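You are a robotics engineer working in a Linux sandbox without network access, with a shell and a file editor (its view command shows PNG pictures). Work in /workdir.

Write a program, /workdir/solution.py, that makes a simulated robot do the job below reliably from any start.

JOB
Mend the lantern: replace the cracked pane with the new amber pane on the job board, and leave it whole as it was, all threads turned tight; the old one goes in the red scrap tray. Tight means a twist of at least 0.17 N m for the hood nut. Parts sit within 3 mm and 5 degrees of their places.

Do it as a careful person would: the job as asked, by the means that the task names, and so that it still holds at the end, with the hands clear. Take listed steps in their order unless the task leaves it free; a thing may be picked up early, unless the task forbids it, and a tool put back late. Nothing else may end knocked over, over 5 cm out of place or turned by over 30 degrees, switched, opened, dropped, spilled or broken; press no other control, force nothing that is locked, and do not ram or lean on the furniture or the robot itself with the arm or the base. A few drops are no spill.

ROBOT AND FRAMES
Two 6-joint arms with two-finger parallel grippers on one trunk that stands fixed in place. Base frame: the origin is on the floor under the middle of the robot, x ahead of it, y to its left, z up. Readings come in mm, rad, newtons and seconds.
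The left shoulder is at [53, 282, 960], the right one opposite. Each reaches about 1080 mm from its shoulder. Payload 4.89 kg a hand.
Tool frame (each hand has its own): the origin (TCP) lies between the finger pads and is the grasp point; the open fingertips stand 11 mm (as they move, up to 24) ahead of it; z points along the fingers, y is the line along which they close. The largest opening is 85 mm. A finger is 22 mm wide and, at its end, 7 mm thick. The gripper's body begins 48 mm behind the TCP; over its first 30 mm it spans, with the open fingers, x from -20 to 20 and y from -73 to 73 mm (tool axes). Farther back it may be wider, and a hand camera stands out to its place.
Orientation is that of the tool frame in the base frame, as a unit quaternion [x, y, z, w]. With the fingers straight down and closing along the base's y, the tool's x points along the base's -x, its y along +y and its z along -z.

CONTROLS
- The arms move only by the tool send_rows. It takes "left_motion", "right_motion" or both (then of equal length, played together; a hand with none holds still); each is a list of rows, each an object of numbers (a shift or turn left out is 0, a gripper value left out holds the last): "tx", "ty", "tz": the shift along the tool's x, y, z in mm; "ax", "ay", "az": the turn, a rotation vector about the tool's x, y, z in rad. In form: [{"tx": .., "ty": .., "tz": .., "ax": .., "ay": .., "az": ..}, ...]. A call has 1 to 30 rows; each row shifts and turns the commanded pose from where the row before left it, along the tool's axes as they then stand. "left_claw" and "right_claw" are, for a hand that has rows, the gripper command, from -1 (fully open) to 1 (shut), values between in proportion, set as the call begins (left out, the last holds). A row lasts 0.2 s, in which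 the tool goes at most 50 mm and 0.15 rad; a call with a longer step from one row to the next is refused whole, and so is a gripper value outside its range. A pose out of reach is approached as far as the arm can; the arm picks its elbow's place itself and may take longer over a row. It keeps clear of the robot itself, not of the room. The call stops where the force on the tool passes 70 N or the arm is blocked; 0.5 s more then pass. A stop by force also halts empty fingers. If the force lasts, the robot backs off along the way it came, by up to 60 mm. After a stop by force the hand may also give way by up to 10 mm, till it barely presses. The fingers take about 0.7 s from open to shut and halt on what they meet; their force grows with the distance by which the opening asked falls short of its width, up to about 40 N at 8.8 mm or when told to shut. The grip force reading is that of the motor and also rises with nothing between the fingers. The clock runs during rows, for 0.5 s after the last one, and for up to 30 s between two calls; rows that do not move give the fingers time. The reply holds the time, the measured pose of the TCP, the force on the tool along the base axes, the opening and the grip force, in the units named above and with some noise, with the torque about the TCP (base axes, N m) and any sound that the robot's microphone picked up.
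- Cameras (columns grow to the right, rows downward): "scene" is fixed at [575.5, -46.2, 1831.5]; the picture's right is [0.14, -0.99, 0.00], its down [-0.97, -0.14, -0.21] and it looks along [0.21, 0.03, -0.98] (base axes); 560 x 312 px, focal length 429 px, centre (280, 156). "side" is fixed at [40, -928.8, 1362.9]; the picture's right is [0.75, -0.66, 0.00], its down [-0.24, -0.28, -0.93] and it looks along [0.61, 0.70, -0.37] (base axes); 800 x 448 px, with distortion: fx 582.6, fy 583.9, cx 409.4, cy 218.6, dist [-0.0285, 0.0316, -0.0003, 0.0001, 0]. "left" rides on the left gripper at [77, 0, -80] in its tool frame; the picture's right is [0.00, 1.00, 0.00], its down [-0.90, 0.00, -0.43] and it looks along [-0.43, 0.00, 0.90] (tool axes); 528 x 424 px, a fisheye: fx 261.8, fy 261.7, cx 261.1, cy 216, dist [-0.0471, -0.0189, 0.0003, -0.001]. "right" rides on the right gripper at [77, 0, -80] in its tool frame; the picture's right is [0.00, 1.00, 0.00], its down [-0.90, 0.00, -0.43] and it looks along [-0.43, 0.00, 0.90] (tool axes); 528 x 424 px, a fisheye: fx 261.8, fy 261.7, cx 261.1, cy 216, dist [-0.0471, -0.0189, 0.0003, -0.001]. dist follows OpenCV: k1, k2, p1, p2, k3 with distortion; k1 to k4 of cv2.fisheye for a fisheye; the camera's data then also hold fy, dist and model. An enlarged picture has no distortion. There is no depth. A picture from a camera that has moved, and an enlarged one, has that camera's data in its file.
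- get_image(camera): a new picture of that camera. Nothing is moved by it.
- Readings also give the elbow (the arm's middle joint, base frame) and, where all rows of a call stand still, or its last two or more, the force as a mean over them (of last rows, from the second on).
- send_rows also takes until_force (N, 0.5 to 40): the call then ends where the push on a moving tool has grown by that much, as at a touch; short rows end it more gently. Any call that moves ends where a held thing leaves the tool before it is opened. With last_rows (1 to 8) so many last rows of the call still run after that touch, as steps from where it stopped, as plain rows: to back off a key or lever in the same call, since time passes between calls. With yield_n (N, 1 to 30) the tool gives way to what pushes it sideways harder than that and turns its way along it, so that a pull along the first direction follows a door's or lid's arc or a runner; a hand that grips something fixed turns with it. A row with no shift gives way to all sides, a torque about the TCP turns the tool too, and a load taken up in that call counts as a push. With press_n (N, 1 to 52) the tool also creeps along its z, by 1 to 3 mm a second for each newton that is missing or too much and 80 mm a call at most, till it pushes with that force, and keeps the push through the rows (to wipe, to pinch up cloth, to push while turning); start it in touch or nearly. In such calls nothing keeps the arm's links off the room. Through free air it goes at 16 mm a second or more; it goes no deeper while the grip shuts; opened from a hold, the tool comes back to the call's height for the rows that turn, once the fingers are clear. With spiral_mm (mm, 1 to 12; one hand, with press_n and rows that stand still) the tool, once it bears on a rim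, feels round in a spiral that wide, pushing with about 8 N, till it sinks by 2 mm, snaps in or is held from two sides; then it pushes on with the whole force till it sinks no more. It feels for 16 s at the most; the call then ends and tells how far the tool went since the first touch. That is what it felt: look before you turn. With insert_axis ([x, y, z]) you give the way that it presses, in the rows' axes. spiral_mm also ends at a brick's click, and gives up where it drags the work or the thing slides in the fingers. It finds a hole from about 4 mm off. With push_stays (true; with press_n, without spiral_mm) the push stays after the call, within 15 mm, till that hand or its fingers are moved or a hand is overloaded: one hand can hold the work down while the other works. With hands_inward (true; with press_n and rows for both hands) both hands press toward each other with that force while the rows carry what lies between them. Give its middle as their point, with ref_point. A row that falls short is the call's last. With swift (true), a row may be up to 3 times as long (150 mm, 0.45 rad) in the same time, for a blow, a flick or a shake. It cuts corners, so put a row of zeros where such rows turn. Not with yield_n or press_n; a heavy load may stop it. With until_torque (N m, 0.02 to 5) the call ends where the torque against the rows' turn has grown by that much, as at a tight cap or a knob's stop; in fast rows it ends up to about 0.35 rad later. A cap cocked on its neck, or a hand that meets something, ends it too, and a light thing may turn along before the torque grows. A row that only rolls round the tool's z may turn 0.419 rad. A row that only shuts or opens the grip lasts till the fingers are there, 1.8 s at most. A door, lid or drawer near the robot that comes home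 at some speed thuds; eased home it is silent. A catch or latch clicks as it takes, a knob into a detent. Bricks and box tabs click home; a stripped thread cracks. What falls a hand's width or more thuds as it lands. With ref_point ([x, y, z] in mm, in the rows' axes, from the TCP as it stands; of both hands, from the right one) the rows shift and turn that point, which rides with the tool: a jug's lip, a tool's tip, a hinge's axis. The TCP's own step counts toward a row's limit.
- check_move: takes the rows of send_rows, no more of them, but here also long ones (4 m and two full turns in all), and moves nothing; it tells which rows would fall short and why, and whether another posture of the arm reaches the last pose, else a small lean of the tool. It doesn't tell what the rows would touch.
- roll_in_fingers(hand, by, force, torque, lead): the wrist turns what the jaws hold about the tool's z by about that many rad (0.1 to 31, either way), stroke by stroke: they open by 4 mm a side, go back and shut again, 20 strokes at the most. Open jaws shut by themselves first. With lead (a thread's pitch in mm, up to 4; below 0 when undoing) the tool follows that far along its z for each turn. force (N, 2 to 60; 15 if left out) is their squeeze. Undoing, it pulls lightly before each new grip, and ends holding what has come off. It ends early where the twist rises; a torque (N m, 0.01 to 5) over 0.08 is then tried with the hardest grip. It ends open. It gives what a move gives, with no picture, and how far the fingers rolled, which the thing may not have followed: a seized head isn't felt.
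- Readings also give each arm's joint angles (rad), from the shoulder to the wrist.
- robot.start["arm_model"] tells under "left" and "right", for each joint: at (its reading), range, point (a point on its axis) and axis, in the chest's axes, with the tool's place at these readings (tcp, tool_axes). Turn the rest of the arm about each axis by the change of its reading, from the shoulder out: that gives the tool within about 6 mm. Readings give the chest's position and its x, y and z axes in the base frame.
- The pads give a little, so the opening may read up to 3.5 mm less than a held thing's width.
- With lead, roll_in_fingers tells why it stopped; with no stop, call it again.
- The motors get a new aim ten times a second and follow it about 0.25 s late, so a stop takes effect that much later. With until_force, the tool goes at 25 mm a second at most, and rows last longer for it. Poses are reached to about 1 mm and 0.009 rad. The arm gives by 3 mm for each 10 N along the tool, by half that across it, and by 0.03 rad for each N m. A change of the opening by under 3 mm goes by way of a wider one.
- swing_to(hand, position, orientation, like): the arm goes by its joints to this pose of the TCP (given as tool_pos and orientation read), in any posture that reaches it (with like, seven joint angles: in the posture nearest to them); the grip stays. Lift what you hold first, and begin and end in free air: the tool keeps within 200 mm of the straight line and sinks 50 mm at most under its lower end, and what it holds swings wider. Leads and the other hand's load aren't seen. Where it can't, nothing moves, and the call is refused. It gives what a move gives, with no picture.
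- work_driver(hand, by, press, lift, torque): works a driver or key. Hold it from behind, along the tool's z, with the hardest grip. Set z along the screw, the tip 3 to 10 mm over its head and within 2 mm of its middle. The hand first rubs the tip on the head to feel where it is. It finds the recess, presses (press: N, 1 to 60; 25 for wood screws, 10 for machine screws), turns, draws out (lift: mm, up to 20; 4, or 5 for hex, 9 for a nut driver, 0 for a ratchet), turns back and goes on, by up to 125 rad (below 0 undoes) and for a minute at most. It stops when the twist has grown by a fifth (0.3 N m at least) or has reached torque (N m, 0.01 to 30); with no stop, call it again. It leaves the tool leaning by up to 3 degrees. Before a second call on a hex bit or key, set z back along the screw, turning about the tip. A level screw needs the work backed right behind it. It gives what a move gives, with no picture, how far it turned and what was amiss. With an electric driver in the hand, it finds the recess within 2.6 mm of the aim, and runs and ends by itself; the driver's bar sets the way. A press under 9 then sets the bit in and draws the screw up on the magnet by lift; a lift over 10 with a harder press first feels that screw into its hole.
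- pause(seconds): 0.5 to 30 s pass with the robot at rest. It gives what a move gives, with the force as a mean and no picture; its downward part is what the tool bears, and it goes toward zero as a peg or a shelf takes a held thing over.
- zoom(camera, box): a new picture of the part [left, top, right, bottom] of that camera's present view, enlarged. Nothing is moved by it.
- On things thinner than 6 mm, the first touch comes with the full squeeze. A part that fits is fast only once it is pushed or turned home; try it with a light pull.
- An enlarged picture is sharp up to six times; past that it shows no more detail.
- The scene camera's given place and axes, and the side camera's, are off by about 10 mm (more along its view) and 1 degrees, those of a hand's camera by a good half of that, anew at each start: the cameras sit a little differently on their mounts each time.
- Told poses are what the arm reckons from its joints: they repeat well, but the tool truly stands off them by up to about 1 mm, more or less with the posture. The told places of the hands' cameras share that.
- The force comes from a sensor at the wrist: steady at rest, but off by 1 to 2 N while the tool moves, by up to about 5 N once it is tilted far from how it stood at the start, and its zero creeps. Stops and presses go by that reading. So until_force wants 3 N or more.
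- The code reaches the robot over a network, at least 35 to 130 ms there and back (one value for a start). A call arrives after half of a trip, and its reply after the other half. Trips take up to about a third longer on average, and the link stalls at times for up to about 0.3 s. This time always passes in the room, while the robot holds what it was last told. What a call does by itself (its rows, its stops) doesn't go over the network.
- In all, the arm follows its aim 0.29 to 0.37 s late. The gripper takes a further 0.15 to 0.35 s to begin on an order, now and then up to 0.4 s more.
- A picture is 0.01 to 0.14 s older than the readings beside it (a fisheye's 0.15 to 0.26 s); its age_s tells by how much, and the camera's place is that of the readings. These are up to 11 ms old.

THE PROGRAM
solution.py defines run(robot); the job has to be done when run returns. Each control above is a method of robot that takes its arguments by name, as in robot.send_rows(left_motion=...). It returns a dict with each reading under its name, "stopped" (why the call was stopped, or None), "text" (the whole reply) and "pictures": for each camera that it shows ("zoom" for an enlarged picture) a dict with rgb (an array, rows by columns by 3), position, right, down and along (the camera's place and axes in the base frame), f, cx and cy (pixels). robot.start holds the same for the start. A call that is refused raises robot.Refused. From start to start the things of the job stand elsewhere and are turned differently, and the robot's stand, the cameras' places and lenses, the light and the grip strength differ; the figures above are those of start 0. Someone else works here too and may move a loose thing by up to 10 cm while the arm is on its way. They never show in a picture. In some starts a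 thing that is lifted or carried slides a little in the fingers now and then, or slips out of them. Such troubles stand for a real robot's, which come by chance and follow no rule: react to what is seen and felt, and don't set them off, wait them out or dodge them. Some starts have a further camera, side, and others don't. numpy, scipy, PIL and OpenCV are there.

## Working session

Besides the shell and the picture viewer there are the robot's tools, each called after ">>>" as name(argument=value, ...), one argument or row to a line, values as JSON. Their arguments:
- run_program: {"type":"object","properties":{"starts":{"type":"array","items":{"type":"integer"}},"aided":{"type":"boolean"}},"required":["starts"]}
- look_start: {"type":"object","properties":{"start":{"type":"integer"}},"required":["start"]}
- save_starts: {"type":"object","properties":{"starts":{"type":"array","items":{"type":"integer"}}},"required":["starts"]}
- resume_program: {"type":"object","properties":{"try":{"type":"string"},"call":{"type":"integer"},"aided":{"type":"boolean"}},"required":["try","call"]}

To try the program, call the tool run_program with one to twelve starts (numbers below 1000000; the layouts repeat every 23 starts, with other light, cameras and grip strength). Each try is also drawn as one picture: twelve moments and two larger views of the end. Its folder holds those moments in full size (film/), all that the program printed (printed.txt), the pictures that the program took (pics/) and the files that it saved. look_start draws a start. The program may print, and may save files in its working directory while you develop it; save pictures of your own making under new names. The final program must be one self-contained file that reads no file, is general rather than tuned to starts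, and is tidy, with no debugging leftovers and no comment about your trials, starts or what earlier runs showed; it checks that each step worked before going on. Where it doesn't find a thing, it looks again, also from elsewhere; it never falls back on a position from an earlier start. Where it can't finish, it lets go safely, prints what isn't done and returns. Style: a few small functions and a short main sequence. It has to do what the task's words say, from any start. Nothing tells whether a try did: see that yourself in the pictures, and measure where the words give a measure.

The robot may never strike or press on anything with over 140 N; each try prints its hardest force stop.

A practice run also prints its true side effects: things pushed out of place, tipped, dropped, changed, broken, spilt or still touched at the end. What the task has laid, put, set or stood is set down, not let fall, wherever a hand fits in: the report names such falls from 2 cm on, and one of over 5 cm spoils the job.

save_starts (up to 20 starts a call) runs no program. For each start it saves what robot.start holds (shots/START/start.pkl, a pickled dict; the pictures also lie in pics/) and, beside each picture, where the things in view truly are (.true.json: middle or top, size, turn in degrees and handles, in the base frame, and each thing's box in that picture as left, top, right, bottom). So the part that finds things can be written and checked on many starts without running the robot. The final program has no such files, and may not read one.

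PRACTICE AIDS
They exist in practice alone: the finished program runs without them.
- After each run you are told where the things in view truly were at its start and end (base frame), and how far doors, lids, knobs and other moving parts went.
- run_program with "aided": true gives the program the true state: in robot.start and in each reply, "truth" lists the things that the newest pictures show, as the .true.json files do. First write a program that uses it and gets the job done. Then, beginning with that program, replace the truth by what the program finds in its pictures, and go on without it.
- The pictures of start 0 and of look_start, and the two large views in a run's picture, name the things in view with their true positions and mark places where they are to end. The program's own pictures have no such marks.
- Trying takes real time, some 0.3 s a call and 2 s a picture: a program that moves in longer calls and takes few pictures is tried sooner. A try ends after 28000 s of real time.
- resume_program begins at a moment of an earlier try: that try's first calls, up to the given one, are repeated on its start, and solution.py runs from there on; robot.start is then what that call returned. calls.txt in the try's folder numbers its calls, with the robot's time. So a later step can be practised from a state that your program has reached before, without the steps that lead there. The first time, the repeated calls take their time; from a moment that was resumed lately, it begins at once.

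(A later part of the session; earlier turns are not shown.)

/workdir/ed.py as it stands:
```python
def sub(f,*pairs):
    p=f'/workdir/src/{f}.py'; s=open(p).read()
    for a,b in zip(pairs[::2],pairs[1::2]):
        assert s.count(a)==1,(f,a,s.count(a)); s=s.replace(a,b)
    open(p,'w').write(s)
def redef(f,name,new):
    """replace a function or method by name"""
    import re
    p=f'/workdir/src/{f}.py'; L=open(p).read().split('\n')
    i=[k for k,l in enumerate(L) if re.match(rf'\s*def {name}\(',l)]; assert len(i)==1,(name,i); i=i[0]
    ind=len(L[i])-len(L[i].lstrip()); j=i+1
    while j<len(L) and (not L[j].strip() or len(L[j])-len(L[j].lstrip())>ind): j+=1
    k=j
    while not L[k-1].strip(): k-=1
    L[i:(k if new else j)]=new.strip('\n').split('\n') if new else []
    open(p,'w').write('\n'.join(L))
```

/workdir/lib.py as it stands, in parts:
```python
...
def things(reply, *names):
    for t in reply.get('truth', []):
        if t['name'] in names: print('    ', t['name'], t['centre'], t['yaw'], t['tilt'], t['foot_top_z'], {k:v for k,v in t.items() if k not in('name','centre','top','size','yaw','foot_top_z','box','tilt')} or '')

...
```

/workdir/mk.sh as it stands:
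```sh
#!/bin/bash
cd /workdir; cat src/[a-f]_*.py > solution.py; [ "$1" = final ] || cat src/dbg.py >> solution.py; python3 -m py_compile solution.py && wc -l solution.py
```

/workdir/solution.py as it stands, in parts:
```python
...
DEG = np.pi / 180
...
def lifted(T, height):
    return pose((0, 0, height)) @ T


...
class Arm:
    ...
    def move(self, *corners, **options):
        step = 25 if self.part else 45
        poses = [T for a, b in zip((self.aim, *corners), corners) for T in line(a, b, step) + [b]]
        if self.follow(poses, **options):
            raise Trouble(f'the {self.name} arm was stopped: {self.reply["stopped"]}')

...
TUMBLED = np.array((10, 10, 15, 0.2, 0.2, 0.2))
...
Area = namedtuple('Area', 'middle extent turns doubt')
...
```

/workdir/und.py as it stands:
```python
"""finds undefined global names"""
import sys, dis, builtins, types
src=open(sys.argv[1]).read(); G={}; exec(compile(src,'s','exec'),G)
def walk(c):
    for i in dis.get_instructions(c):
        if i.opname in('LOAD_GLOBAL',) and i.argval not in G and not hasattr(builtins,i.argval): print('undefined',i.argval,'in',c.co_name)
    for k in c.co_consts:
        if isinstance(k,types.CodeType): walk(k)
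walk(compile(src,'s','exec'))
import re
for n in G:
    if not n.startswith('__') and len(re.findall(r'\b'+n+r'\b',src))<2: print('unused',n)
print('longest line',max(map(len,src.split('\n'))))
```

>>> run_program(
  starts=[130,131,132,133,134,135,136,138],
  aided=true,
)

```text
start 130: the program ran to its end; ended at 518 s after 225 calls; force stops 0; side effects: none; picture: runs/049_start130/film.png
truly, at the start (base frame, mm): amber pane middle [865.0, 150.0, 812.0], turned -90.0 degrees; amber pane middle [825.0, -100.0, 828.0], turned 0.0 degrees; amber pane middle [825.0, 0.0, 828.0], turned 0.0 degrees; brass keeper middle [825.0, -50.0, 892.0], turned -90.0 degrees; lantern hood middle [825.0, -50.0, 923.0], turned -90.0 degrees; hood nut middle [775.0, 0.0, 908.0], turned -90.0 degrees; hood nut middle [875.0, -100.0, 908.0], turned -90.0 degrees; cracked pane middle [775.0, -50.0, 828.0], turned -90.0 degrees; red scrap tray top [845.0, -340.0, 759.0], turned -90.0 degrees; scrap tray middle [845.0, -340.0, 770.0], turned -90.0 degrees
truly, at the end (base frame, mm): amber pane middle [776.0, -50.0, 828.0], turned -90.0 degrees; amber pane middle [825.0, -100.0, 828.0], turned 0.0 degrees; amber pane middle [875.0, -50.0, 828.0], turned -90.0 degrees; amber pane middle [825.0, 0.0, 828.0], turned 0.0 degrees; brass keeper middle [700.0, -186.0, 760.0], turned -90.0 degrees; lantern hood middle [709.0, 265.0, 781.0], turned -90.0 degrees; hood nut middle [791.0, 99.0, 762.0], turned -176.0 degrees; hood nut middle [801.0, -201.0, 762.0], turned -40.0 degrees; cracked pane middle [845.0, -364.0, 761.0], turned -180.0 degrees; red scrap tray top [845.0, -340.0, 759.0], turned -90.0 degrees; scrap tray middle [845.0, -340.0, 770.0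], turned -90.0 degrees
cracked pane slid 14
new pane slid 27
t 517.7 pics 49 cpu 40

start 131: the program ran to its end; ended at 531 s after 232 calls; force stops 0; side effects: none; picture: runs/049_start131/film.png
truly, at the start (base frame, mm): amber pane middle [865.0, 250.0, 812.0], turned -90.0 degrees; amber pane middle [825.0, 0.0, 828.0], turned 0.0 degrees; amber pane middle [825.0, 100.0, 828.0], turned 0.0 degrees; brass keeper middle [825.0, 50.0, 892.0], turned -90.0 degrees; lantern hood middle [825.0, 50.0, 923.0], turned -90.0 degrees; hood nut middle [775.0, 100.0, 908.0], turned -90.0 degrees; hood nut middle [875.0, 0.0, 908.0], turned -90.0 degrees; cracked pane middle [775.0, 50.0, 828.0], turned -90.0 degrees; red scrap tray top [845.0, -240.0, 759.0], turned -90.0 degrees; scrap tray middle [845.0, -240.0, 770.0], turned -90.0 degrees
truly, at the end (base frame, mm): amber pane middle [775.0, 48.0, 828.0], turned -90.0 degrees; amber pane middle [825.0, -1.0, 828.0], turned 0.0 degrees; amber pane middle [875.0, 49.0, 828.0], turned -90.0 degrees; amber pane middle [824.0, 99.0, 828.0], turned 0.0 degrees; brass keeper middle [701.0, -87.0, 760.0], turned -90.0 degrees; lantern hood middle [707.0, 364.0, 781.0], turned -90.0 degrees; hood nut middle [791.0, 199.0, 762.0], turned 180.0 degrees; hood nut middle [802.0, -100.0, 762.0], turned -8.0 degrees; cracked pane middle [845.0, -265.0, 761.0], turned 180.0 degrees; red scrap tray top [845.0, -241.0, 759.0], turned -90.0 degrees
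cracked pane slid 27
new pane slid 14
t 530.6 pics 50 cpu 42

start 132: the program ran to its end; ended at 513 s after 226 calls; force stops 0; side effects: none; picture: runs/049_start132/film.png
truly, at the start (base frame, mm): amber pane middle [865.0, 300.0, 812.0], turned -90.0 degrees; amber pane middle [825.0, 50.0, 828.0], turned 0.0 degrees; amber pane middle [825.0, 150.0, 828.0], turned 0.0 degrees; brass keeper middle [825.0, 100.0, 892.0], turned -90.0 degrees; lantern hood middle [825.0, 100.0, 923.0], turned -90.0 degrees; hood nut middle [775.0, 150.0, 908.0], turned -90.0 degrees; hood nut middle [875.0, 50.0, 908.0], turned -90.0 degrees; cracked pane middle [775.0, 100.0, 828.0], turned -90.0 degrees; red scrap tray top [845.0, -190.0, 759.0], turned -90.0 degrees
truly, at the end (base frame, mm): amber pane middle [776.0, 98.0, 828.0], turned -90.0 degrees; amber pane middle [826.0, 49.0, 828.0], turned 0.0 degrees; amber pane middle [876.0, 99.0, 828.0], turned -90.0 degrees; amber pane middle [825.0, 149.0, 828.0], turned 0.0 degrees; brass keeper middle [699.0, -36.0, 760.0], turned -90.0 degrees; lantern hood middle [708.0, 412.0, 781.0], turned -90.0 degrees; hood nut middle [791.0, 250.0, 762.0], turned 178.0 degrees; hood nut middle [802.0, -51.0, 762.0], turned -27.0 degrees; cracked pane middle [853.0, -215.0, 761.0], turned -180.0 degrees; red scrap tray top [845.0, -191.0, 759.0], turned -90.0 degrees
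cracked pane slid 27
new pane slid 0
t 513.4 pics 50 cpu 43

start 133: the program ran to its end; ended at 522 s after 223 calls; force stops 0; side effects: none; picture: runs/049_start133/film.png
truly, at the start (base frame, mm): amber pane middle [865.0, 150.0, 812.0], turned -90.0 degrees; amber pane middle [825.0, -100.0, 828.0], turned 0.0 degrees; amber pane middle [825.0, 0.0, 828.0], turned 0.0 degrees; brass keeper middle [825.0, -50.0, 892.0], turned -90.0 degrees; lantern hood middle [825.0, -50.0, 923.0], turned -90.0 degrees; hood nut middle [775.0, 0.0, 908.0], turned -90.0 degrees; hood nut middle [875.0, -100.0, 908.0], turned -90.0 degrees; cracked pane middle [775.0, -50.0, 828.0], turned -90.0 degrees; red scrap tray top [845.0, -340.0, 759.0], turned -90.0 degrees
truly, at the end (base frame, mm): amber pane middle [775.0, -51.0, 828.0], turned -90.0 degrees; amber pane middle [825.0, -101.0, 828.0], turned 0.0 degrees; amber pane middle [875.0, -50.0, 828.0], turned -90.0 degrees; amber pane middle [825.0, -1.0, 828.0], turned 0.0 degrees; brass keeper middle [701.0, -186.0, 760.0], turned -90.0 degrees; lantern hood middle [710.0, 265.0, 781.0], turned -90.0 degrees; hood nut middle [790.0, 100.0, 762.0], turned -179.0 degrees; hood nut middle [802.0, -200.0, 762.0], turned -41.0 degrees; cracked pane middle [848.0, -365.0, 761.0], turned 180.0 degrees; red scrap tray top [845.0, -340.0, 759.0], turned -90.0 degrees; scrap tray middle [845.0, -340.0, 770.0], turned -90.0 degrees
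cracked pane slid 0
new pane slid 32
t 522.2 pics 49 cpu 41

start 134: the program ran to its end; ended at 522 s after 228 calls; force stops 0; side effects: none; picture: runs/049_start134/film.png
truly, at the start (base frame, mm): amber pane middle [865.0, 200.0, 812.0], turned -90.0 degrees; amber pane middle [825.0, -50.0, 828.0], turned 0.0 degrees; amber pane middle [825.0, 50.0, 828.0], turned 0.0 degrees; brass keeper middle [825.0, 0.0, 892.0], turned -90.0 degrees; lantern hood middle [825.0, 0.0, 923.0], turned -90.0 degrees; hood nut middle [775.0, 50.0, 908.0], turned -90.0 degrees; hood nut middle [875.0, -50.0, 908.0], turned -90.0 degrees; cracked pane middle [775.0, 0.0, 828.0], turned -90.0 degrees; red scrap tray top [845.0, -290.0, 759.0], turned -90.0 degrees
truly, at the end (base frame, mm): amber pane middle [775.0, -2.0, 828.0], turned -90.0 degrees; amber pane middle [825.0, -51.0, 828.0], turned 0.0 degrees; amber pane middle [875.0, -1.0, 828.0], turned -90.0 degrees; amber pane middle [825.0, 49.0, 828.0], turned 0.0 degrees; brass keeper middle [700.0, -135.0, 760.0], turned -90.0 degrees; lantern hood middle [708.0, 314.0, 781.0], turned -90.0 degrees; hood nut middle [790.0, 148.0, 762.0], turned -180.0 degrees; hood nut middle [801.0, -150.0, 762.0], turned -43.0 degrees; cracked pane middle [845.0, -315.0, 761.0], turned -180.0 degrees; red scrap tray top [845.0, -291.0, 759.0], turned -90.0 degrees; scrap tray middle [845.0, -291.0, 770.0], turned -90.0 degrees
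cracked pane slid 14
new pane slid 14
t 522.0 pics 50 cpu 43

start 135: the program ran to its end; ended at 508 s after 233 calls; force stops 0; side effects: none; picture: runs/049_start135/film.png
truly, at the start (base frame, mm): amber pane middle [865.0, 300.0, 812.0], turned -90.0 degrees; amber pane middle [825.0, 50.0, 828.0], turned 0.0 degrees; brass keeper middle [825.0, 100.0, 892.0], turned -90.0 degrees; lantern hood middle [825.0, 100.0, 923.0], turned -90.0 degrees; hood nut middle [775.0, 150.0, 908.0], turned -90.0 degrees; hood nut middle [875.0, 50.0, 908.0], turned -90.0 degrees; cracked pane middle [775.0, 100.0, 828.0], turned -90.0 degrees; red scrap tray top [845.0, -190.0, 759.0], turned -90.0 degrees
truly, at the end (base frame, mm): amber pane middle [776.0, 99.0, 828.0], turned -90.0 degrees; amber pane middle [826.0, 49.0, 828.0], turned 0.0 degrees; amber pane middle [875.0, 99.0, 828.0], turned -90.0 degrees; amber pane middle [825.0, 149.0, 828.0], turned 0.0 degrees; brass keeper middle [701.0, -36.0, 760.0], turned -90.0 degrees; lantern hood middle [709.0, 414.0, 781.0], turned -90.0 degrees; hood nut middle [790.0, 249.0, 762.0], turned 178.0 degrees; hood nut middle [802.0, -51.0, 762.0], turned -27.0 degrees; cracked pane middle [848.0, -215.0, 761.0], turned -180.0 degrees; red scrap tray top [845.0, -191.0, 759.0], turned -90.0 degrees
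cracked pane slid 0
new pane slid 32
t 507.5 pics 51 cpu 43

start 136: the program ran to its end; ended at 496 s after 225 calls; force stops 0; side effects: none; picture: runs/049_start136/film.png
truly, at the start (base frame, mm): amber pane middle [865.0, 200.0, 812.0], turned -90.0 degrees; amber pane middle [825.0, -50.0, 828.0], turned 0.0 degrees; amber pane middle [825.0, 50.0, 828.0], turned 0.0 degrees; brass keeper middle [825.0, 0.0, 892.0], turned -90.0 degrees; lantern hood middle [825.0, 0.0, 923.0], turned -90.0 degrees; hood nut middle [775.0, 50.0, 908.0], turned -90.0 degrees; hood nut middle [875.0, -50.0, 908.0], turned -90.0 degrees; cracked pane middle [775.0, 0.0, 828.0], turned -90.0 degrees; red scrap tray top [845.0, -290.0, 759.0], turned -90.0 degrees
truly, at the end (base frame, mm): amber pane middle [775.0, -1.0, 828.0], turned -90.0 degrees; amber pane middle [825.0, -51.0, 828.0], turned 0.0 degrees; amber pane middle [875.0, -1.0, 828.0], turned -90.0 degrees; amber pane middle [825.0, 49.0, 828.0], turned 0.0 degrees; brass keeper middle [699.0, -136.0, 760.0], turned -90.0 degrees; lantern hood middle [708.0, 313.0, 781.0], turned -91.0 degrees; hood nut middle [790.0, 150.0, 762.0], turned -179.0 degrees; hood nut middle [803.0, -151.0, 762.0], turned -43.0 degrees; cracked pane middle [845.0, -316.0, 761.0], turned 180.0 degrees; red scrap tray top [845.0, -292.0, 759.0], turned -90.0 degrees; scrap tray middle [845.0, -292.0, 770.0], turned -90.0 degrees
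cracked pane slid 32
new pane slid 14
t 496.3 pics 49 cpu 41

start 138: the program ran to its end; ended at 516 s after 231 calls; force stops 0; side effects: none; picture: runs/049_start138/film.png
truly, at the start (base frame, mm): amber pane middle [865.0, 250.0, 812.0], turned -90.0 degrees; amber pane middle [825.0, 0.0, 828.0], turned 0.0 degrees; amber pane middle [825.0, 100.0, 828.0], turned 0.0 degrees; brass keeper middle [825.0, 50.0, 892.0], turned -90.0 degrees; lantern hood middle [825.0, 50.0, 923.0], turned -90.0 degrees; hood nut middle [775.0, 100.0, 908.0], turned -90.0 degrees; hood nut middle [875.0, 0.0, 908.0], turned -90.0 degrees; cracked pane middle [775.0, 50.0, 828.0], turned -90.0 degrees; red scrap tray top [845.0, -240.0, 759.0], turned -90.0 degrees
truly, at the end (base frame, mm): amber pane middle [774.0, 50.0, 828.0], turned -89.0 degrees; amber pane middle [825.0, 0.0, 828.0], turned 0.0 degrees; amber pane middle [874.0, 51.0, 828.0], turned -89.0 degrees; amber pane middle [824.0, 100.0, 828.0], turned 1.0 degrees; brass keeper middle [700.0, -83.0, 760.0], turned -89.0 degrees; lantern hood middle [709.0, 364.0, 781.0], turned -89.0 degrees; hood nut middle [789.0, 200.0, 762.0], turned 179.0 degrees; hood nut middle [803.0, -99.0, 762.0], turned -19.0 degrees; cracked pane middle [847.0, -264.0, 761.0], turned -180.0 degrees; red scrap tray top [845.0, -240.0, 759.0], turned -90.0 degrees; scrap tray middle [845.0, -240.0, 770.0], turned -90.0 degrees
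cracked pane slid 0
new pane slid 32
t 516.2 pics 50 cpu 43
```

```bash
cd /workdir && grep -c -i 'heard' runs/049*/log.txt runs/048*/log.txt | tr '\n' ' '; echo; grep -h heard runs/049*/log.txt | cut -c1-160; for s in 130 131 132 133 136; do echo == $s; awk '/== scrap/,/== fit_in/' runs/049_start$s/log.txt | grep '^    [lr] t' | tail -7 | head -6 | cut -c1-150; grep 'held new' runs/049_start$s/log.txt | cut -c1-100; done
```

```text
runs/049_start130/log.txt:0 runs/049_start131/log.txt:0 runs/049_start132/log.txt:0 runs/049_start133/log.txt:0 runs/049_start134/log.txt:0 runs/049_start135/log.txt:0 runs/049_start136/log.txt:0 runs/049_start138/log.txt:0 runs/048_start164/log.txt:0 runs/048_start165/log.txt:0 runs/048_start166/log.txt:0 runs/048_start167/log.txt:0 runs/048_start168/log.txt:0 runs/048_start169/log.txt:0 runs/048_start170/log.txt:1 runs/048_start171/log.txt:1 runs/048_start172/log.txt:0 runs/048_start173/log.txt:0 runs/048_start174/log.txt:0 runs/048_start175/log.txt:0 
== 130
    r t=443.2 n=22 [846.0, -346.6, 1019.3] F [-0.7, -0.3, -1.7] Tz 0.07 op 4.0  
    r t=450.1 n=14 [845.3, -346.7, 875.6] F [-0.4, -0.5, -1.7] Tz 0.04 op 4.0 {'_force': 8.0} 
    r t=453.5 n=30 [845.3, -360.8, 852.1] F [-0.4, -0.4, -0.1] Tz 0.05 op 4.0 {'_force': 3.0} ['stopped in row 14 (right hand): the force on the tool 
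    r t=455.2 n=2 [845.3, -360.7, 852.1] F [-0.2, -0.5, -0.7] Tz 0.03 op 40.0 {'t_claw': 0.06} 
    r t=460.0 n=20 [845.2, -305.7, 797.2] F [-0.7, -0.2, -0.8] Tz 0.05 op 40.0 {'_force': 5.0} 
    r t=461.6 n=4 [845.2, -299.2, 808.0] F [-0.3, -0.7, -1.1] Tz 0.01 op 40.0 {'_force': 4.0} 
  held new pane #47 0.81 0.80 0.79 0.79 [-0.4 -0.2 26.6  0.1  0.1 -0.1] err [ 0.1 -0.4  0.3] tyaw -9
== 131
    r t=455.4 n=21 [846.6, -248.4, 1019.2] F [-0.1, 0.1, -0.4] Tz -0.01 op 3.9  
    r t=462.4 n=14 [846.8, -248.2, 875.7] F [0.3, 0.2, -0.3] Tz -0.03 op 3.9 {'_force': 8.0} 
    r t=464.6 n=30 [846.9, -255.5, 863.4] F [0.0, -0.1, 1.0] Tz -0.02 op 3.9 {'_force': 3.0} ['stopped in row 8 (right hand): the force on the tool ch
    r t=466.2 n=2 [846.9, -255.3, 863.4] F [0.1, 0.5, 0.8] Tz -0.02 op 40.0 {'t_claw': 0.06} 
    r t=471.3 n=20 [846.3, -206.7, 798.4] F [0.2, 0.1, 0.4] Tz -0.04 op 40.0 {'_force': 5.0} 
    r t=473.1 n=5 [846.1, -201.1, 808.1] F [0.3, 0.3, 0.5] Tz -0.05 op 40.0 {'_force': 4.0} 
  held new pane #48 0.84 0.78 0.78 0.77 [-0.2  0.5 13.   0.2  0.1 -0.4] err [-0.  -0.2  1.5] tyaw -8
== 132
    r t=439.4 n=20 [843.5, -198.4, 1019.8] F [-0.6, 1.2, -0.1] Tz 0.03 op 4.0  
    r t=446.3 n=14 [843.8, -198.9, 876.2] F [-0.2, 0.6, 0.0] Tz 0.01 op 4.0 {'_force': 8.0} 
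    r t=448.7 n=30 [843.7, -206.5, 863.2] F [0.2, 0.7, 1.2] Tz -0.03 op 4.0 {'_force': 3.0} ['stopped in row 9 (right hand): the force on the tool cha
    r t=450.4 n=2 [843.7, -206.4, 863.2] F [0.1, 1.3, 0.6] Tz -0.01 op 40.0 {'t_claw': 0.06} 
    r t=455.4 n=20 [845.7, -156.1, 797.7] F [-0.3, 0.5, 0.8] Tz 0.03 op 40.0 {'_force': 5.0} 
    r t=457.0 n=4 [843.7, -150.5, 807.6] F [-0.2, 0.3, 0.5] Tz 0.0 op 40.0 {'_force': 4.0} 
  held new pane #48 0.80 0.69 0.66 0.61 [ 0.4  0.2 -2.1  0.1  0.1 -0.4] err [0.4 0.7 2.2] tyaw -89.0
== 133
    r t=446.6 n=22 [845.4, -346.7, 1020.5] F [-1.0, 0.4, -2.7] Tz 0.08 op 3.8  
    r t=453.6 n=14 [846.5, -346.6, 876.8] F [-0.9, 0.5, -2.2] Tz 0.08 op 3.8 {'_force': 8.0} 
    r t=458.1 n=30 [846.7, -368.3, 840.7] F [-1.3, 0.2, -1.1] Tz 0.12 op 3.8 {'_force': 3.0} ['stopped in row 20 (right hand): the force on the tool c
    r t=459.9 n=2 [846.7, -367.6, 840.2] F [-0.9, 0.9, -1.9] Tz 0.08 op 39.9 {'t_claw': 0.06} 
    r t=465.2 n=20 [845.9, -305.1, 797.6] F [-1.0, 0.0, -1.9] Tz 0.07 op 39.9 {'_force': 5.0} 
    r t=467.0 n=5 [846.2, -299.5, 807.9] F [-1.3, 0.4, -2.1] Tz 0.09 op 39.9 {'_force': 4.0} 
  held new pane #47 0.78 0.75 0.73 0.71 [-0.4  0.3 31.9 -0.2  0.   0.3] err [-0.6 -0.7  0.7] tyaw -9
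== 136
    r t=424.6 n=21 [844.0, -298.6, 1019.0] F [1.4, -0.7, -1.2] Tz -0.15 op 4.0  
    r t=431.4 n=14 [843.6, -298.0, 874.8] F [0.4, 0.0, -1.1] Tz -0.06 op 4.0 {'_force': 8.0} 
    r t=433.1 n=30 [843.6, -302.1, 868.1] F [1.0, -0.8, -0.5] Tz -0.11 op 4.0 {'_force': 3.0} ['stopped in row 6 (right hand): the force on the tool c
    r t=434.8 n=2 [843.6, -302.1, 868.1] F [0.7, 0.6, -0.4] Tz -0.09 op 40.0 {'t_claw': 0.06} 
    r t=439.9 n=20 [845.6, -256.3, 798.1] F [0.2, -0.5, 0.5] Tz -0.04 op 40.0 {'_force': 5.0} 
    r t=441.4 n=4 [845.3, -250.9, 807.7] F [0.4, -0.2, -0.3] Tz -0.06 op 40.0 {'_force': 4.0} 
  held new pane #47 0.78 0.76 0.73 0.67 [ 0.1  1.  12.6 -0.2  0.  -0.9] err [ 0.7 -0.2  1.9] tyaw -9
```

```bash
cd /workdir && ./mk.sh final && python3 und.py solution.py && diff final_candidate3.py solution.py | grep -v '^---' | cut -c1-135
```

```text
1223 solution.py
longest line 127
256c256
<         """Numbers the smooth patches of the picture; gives the one that each point shows in, or 0."""
>         """For each point: 0 if it is out of view, 1 if it shows on an edge, or else the number of its smooth patch."""
258c258
<         return self.shows(points) * look_up(labels, self.project(points))
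>         return self.shows(points) * (1 + look_up(labels, self.project(points)))
332a333,336
>     def evidence(self, shape, T, score):
>         """Ranks fits of one shape: of two that score alike, the one that shows more edges is likelier."""
>         return score + max(0, score - 0.4) * len(shape.at(T).seen_from(self.eye))
> 
359a364
>         self.home = hand_pose(self.shoulder + (480, -80 * self.side, 100), 0)
472a478
> Area = namedtuple('Area', 'middle extent turns doubt')
488a495
>     play: int = 8               # how far it may slide in the fingers and still be held
508,509c515,516
<     holds = grips((0, 0, 90), [90], (0, 5, 10, 15, 20, 25, 30))
<     return Part(name, PANE, spins(2), 0.45, AMBER, (rest,), holds, 4, SLOTS[0], 116)
>     holds = grips((0, 0, 75), [90], (0, 5, 10, 15, 20, 25, 30))
>     return Part(name, PANE, spins(2), 0.45, AMBER, (rest,), holds, 4, SLOTS[0], 116, play=32)
516c523
<                 seat=pose((0, 0, 132)), depth=19, parking=(-118, 150, 68))
>                 seat=pose((0, 0, 132)), depth=19, parking=(-126, -135, 60))
534,535c541,542
<         self.nuts = [make_nut('near nut', STUDS[0], (-140, 30, 32)), make_nut('far nut', STUDS[1], (-115, -130, 32))]
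<         self.hood, self.keeper = make_hood(), make_keeper()
>         self.nuts = [make_nut('near nut', STUDS[0], (-36, 150, 28)), make_nut('far nut', STUDS[1], (-24, -150, 28))]
>         self.hood, self.keeper = self.plates = make_hood(), make_keeper()
566,567c573,574
<         hand = gripper(0) if hold is None else gripper(0) + part.shape.at(hold)
<         ceiling = self.others(part).points[:, 2].max(initial=0) + 15
>         hand, clearance = (gripper(0), 15) if hold is None else (gripper(0) + part.shape.at(hold), max(15, part.play))
>         ceiling = self.others(part).points[:, 2].max(initial=0) + clearance
573c580
<             self.rest()
>             self.travel(self.arm, self.arm.home)
577,578c584,589
<         halfway = arc(up, up[:3, 3], roll / 2)[-1:] if abs(roll) > 120 * DEG else []
<         arm.move(up, *halfway, above, still=1, opening=opening)
>         turned = arc(up, up[:3, 3], roll / 2)[-1]
>         halfway = max(turned, self.over(hand_pose(up[:3, 3], yaw_of(turned)), *load), key=arm.spare_reach)
>         arm.move(up, *[halfway] * bool(abs(roll) > 120 * DEG), above, still=1, opening=opening)
>         if distance(arm.tool, above) > 10:
>             arm.aim = arm.tool
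>             raise Trouble(f'the {arm.name} arm fell short')
582,587c593,596
<     def rest(self):
<         self.travel(self.arm, hand_pose(self.arm.shoulder + (480, -80 * self.arm.side, 100), 0))
< 
<     def clears(self, part, T):
<         """Whether the hand can come straight down to a pose, with the wrist between the board's ends and so off the walls."""
<         if abs(apply(T, WRIST_JOINT)[1] - self.lantern.pose[1, 3]) > BOARD_LENGTH / 2:
>     def clears(self, arm, part, T):
>         """Whether a hand can come straight down to a pose: off the other hand, the walls beyond the board and all on it."""
>         crowded = any(distance(T, other.home, 2) < 220 for other in self.arms if other is not arm)
>         if crowded or abs(apply(T, WRIST_JOINT)[1] - self.lantern.pose[1, 3]) > BOARD_LENGTH / 2:
599c608
<             if in_reach and distance(tool, T @ twin @ grip) < 9 and self.clears(part, tool):
>             if in_reach and distance(tool, T @ twin @ grip) < 9 and self.clears(arm, part, tool):
647c656
<         guesses = [arm.tool @ pose((0, 0, slide)) @ arm.hold for slide in (0, 4, 8)]
>         guesses = [arm.tool @ pose((0, 0, slide)) @ arm.hold for slide in range(0, part.play + 1, 4)]
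649c658,660
<         T, score = best(fits, guesses[0], 0.005)
>         T, score = best(fits, guesses[0], 0.04 / part.play)
>         if score < 0.3:
>             raise Trouble(f'the {part.name} sits askew in the fingers')
684c695
<         if part in (self.hood, self.keeper):
>         if part in self.plates:
696,697c707,708
<             fits.append((T, score - penalty - 0.22 * self.is_overturned(part, T)))
<         T, score = max(fits, key=lambda fit: (fit[1] - 0.4) * len(shape.at(fit[0]).seen_from(picture.eye)))
>             fits.append((T, score - max(penalty, 0.22 * self.is_overturned(part, T))))
>         T, score = max(fits, key=lambda fit: picture.evidence(shape, *fit))
703,704c714,730
<     def hunt(self, part, levels):
<         """Searches the camera's whole view for a part that lies at one of some heights, or has fallen on the lantern."""
>     def lying(self, part, levels):
>         """Where in view a part may lie, at one of some heights or on the lantern."""
>         rests, turns = (part.rests[:1], [0]) if part in self.nuts else (part.rests, ALL_TURNS)
>         if part is self.lantern:
>             turns = yaw_of(part.pose) + turns / 3
>         x, y = self.arm.tool[:2, 3] + (25, 0)
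>         areas = [Area(pose((x, y, z)) @ rest, (220, 300), turns, LEVEL) for z in levels for rest in rests]
>         return areas + [Area(lifted(self.lantern.pose, 144), (75, 75), turns, TUMBLED)] if part.parking else areas
> 
>     def leaning(self, plate):
>         """Where a plate may lean against the lantern."""
>         rests = [pitch(tilt * DEG) @ corner for tilt in range(22, 80, 9) for corner in spins(8)[:2]]
>         places = [pose((100, 0, 8 - plate.shape.heights(rest)[0])) @ rest for rest in rests]
>         return [Area(self.lantern.pose @ side @ T, (75, 75), ALL_TURNS[::2] / 2, TUMBLED) for side in spins(4) for T in places]
> 
>     def hunt(self, part, areas):
>         """Searches some areas in the camera's whole view for a part; tells whether it is there."""
709,715c735,738
<         rests, turns = (part.rests[:1], [0]) if part in self.nuts else (part.rests, ALL_TURNS)
<         areas = [(pose((*picture.eye[:2] + (100, 0), z)) @ rest, (220, 300), LEVEL) for z in levels for rest in rests]
<         if part.parking:
<             areas.append((lifted(self.lantern.pose, 144), (75, 75), TUMBLED))
<         fits = [(T, picture.fit(shape, T, doubt, ROUGH)[1]) for middle, extent, doubt in areas
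<                 for T in picture.search(shape, middle, extent, turns, 5)]
<         return any(self.identify(part, T) for T, score in sorted(fits, key=lambda fit: -fit[1])[:4] if score > 0.2)
>         fits = [picture.fit(shape, T, area.doubt, ROUGH) for area in areas
>                 for T in picture.search(shape, area.middle, area.extent, area.turns, 5)]
>         likely = sorted((fit for fit in fits if fit[1] > 0.2), key=lambda fit: -picture.evidence(shape, *fit))
>         return any(self.identify(part, T) for T, _ in likely[:4])
719,720c742,743
<         first = [] if part.fell_at is None else [part.fell_at[:3, 3]]
<         for point in first + self.viewpoints():
>         points = ([] if part.fell_at is None else [part.fell_at[:3, 3]]) + self.viewpoints()
>         for aslant, point in product((False, True) if part in self.plates else (False,), points):
722c745
<             if self.hunt(part, [self.level]):
>             if self.hunt(part, self.leaning(part) if aslant else self.lying(part, [self.level])):
744a768
>         under_part = np.linalg.norm(grid - part.pose[:3, 3], axis=2) < 1.6 * room
748c772
<             bare = patches == 1 + np.bincount(patches[by_lantern], minlength=2)[1:].argmax()
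>             bare = (patches == 2 + np.bincount(patches[by_lantern], minlength=3)[2:].argmax()) | under_part & (patches > 0)
772c796
<         if bench.hunt(closed, range(680, 860, 30)):
>         if bench.hunt(closed, bench.lying(closed, range(680, 860, 30))):
874c898
< def lift_out(bench, arm, part, height, force, step):
> def lift_out(bench, arm, part, height, force, step, aside=(0, 0)):
879c903
<     if arm.feel(lifted(low, height), force, step):
>     if arm.feel(pose((*aside, height)) @ low, force, step):
886c910
<     """Picks a part up as planned."""
>     """Picks a part up as planned; aslant, if it has fallen against the lantern."""
895c919,921
<     lift_out(bench, arm, part, 25, 8, 5)
>     gap = distance(part.pose, bench.lantern.pose, 2)
>     against = part in bench.plates and gap < 155 and part.pose[2, 3] < bench.level + 120
>     lift_out(bench, arm, part, 25, 8, 5, (part.pose - bench.lantern.pose)[:2, 3] * (25 / gap if against else 0))
930c956
<     bench.travel(arm, lifted(seat, part.depth + 14) @ inv(arm.hold))
>     bench.travel(arm, lifted(seat, part.depth + part.play + 6) @ inv(arm.hold))
934c960
<         arm.settle(lifted(T, part.depth + 5))
>         arm.settle(lifted(T, part.depth + 5), until_force=8)
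974,975c1000
<         arm = unscrew(bench, part)
<         set_down(bench, spots[0] @ spin(arm.heading(spots[0][:3, 3])))
>         screw_off(bench, part, spots)
994c1019
<     if way is None and part.parking:
>     if part.parking and not (way and is_off(bench, part)):
1015c1040
<     arm = max(bench.arms, key=lambda a: a.spare_reach(hand_pose(foot, 0)) - 5 * a.side)
>     arm = max(bench.arms, key=lambda a: a.spare_reach(hand_pose(foot, 0)) + 5 * a.side)
1044,1048c1069,1071
< def unscrew(bench, nut):
<     """Turns a nut off its stud; gives the arm that then holds it."""
<     stroke = stroke_at(bench, nut.pose[:3, 3])
<     arm = stroke.arm
<     nut.pose = pose(nut.pose[:3, 3], (0, 0, stroke.yaw))
> def unscrew(bench, stroke, nut):
>     """Turns a nut till it comes off its stud."""
>     arm, nut.pose = stroke.arm, pose(nut.pose[:3, 3], (0, 0, stroke.yaw))
1057,1058c1080
<             turn(stroke, axis, 0, 10)
<             return arm
>             return turn(stroke, axis, 0, 10)
1061a1084,1093
> def screw_off(bench, nut, spots):
>     stroke = stroke_at(bench, nut.pose[:3, 3])
>     for spot in spots:
>         _, _, twin = bench.easiest(stroke.arm, nut, [spot], stroke.grip)
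>         if twin is not None:
>             unscrew(bench, stroke, nut)
>             return set_down(bench, spot @ twin)
>     raise Trouble(f'no room for the {nut.name} within reach')
> 
> 
1117a1150,1151
>         if stroke.arm.read('opening') < nut.width - 3:
>             raise Trouble(f'the {nut.name} has left its stud')
1185c1219
<         bench.rest()
>         bench.travel(bench.arm, bench.arm.home)
```

```bash
cd /workdir && python3 - <<'EOF'
from ed import *
sub('e_bench', """        arm.move(up, *[halfway] * bool(abs(roll) > 120 * DEG), above, still=1, opening=opening)
""", """        corners = (up, halfway, above) if abs(roll) > 120 * DEG else (up, above)
        arm.move(*corners, still=1, opening=opening)
""", """        return areas + [Area(lifted(self.lantern.pose, 144), (75, 75), turns, TUMBLED)] if part.parking else areas
""", """        if part.parking:
            areas.append(Area(lifted(self.lantern.pose, 144), (75, 75), turns, TUMBLED))
        return areas
""", '"""Whether a hand can come straight down to a pose: off the other hand, the walls beyond the board and all on it."""',
 '"""Whether a hand can come straight down to a pose, clear of the other hand, the side walls and the things."""')
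EOF
./mk.sh final && python3 und.py solution.py && grep -n -i -E 'debug|trial|start [0-9]|open\(|pickle|truth' solution.py; cp solution.py final_candidate4.py; cp -r src old/src_050
```

```text
1226 solution.py
longest line 127
```

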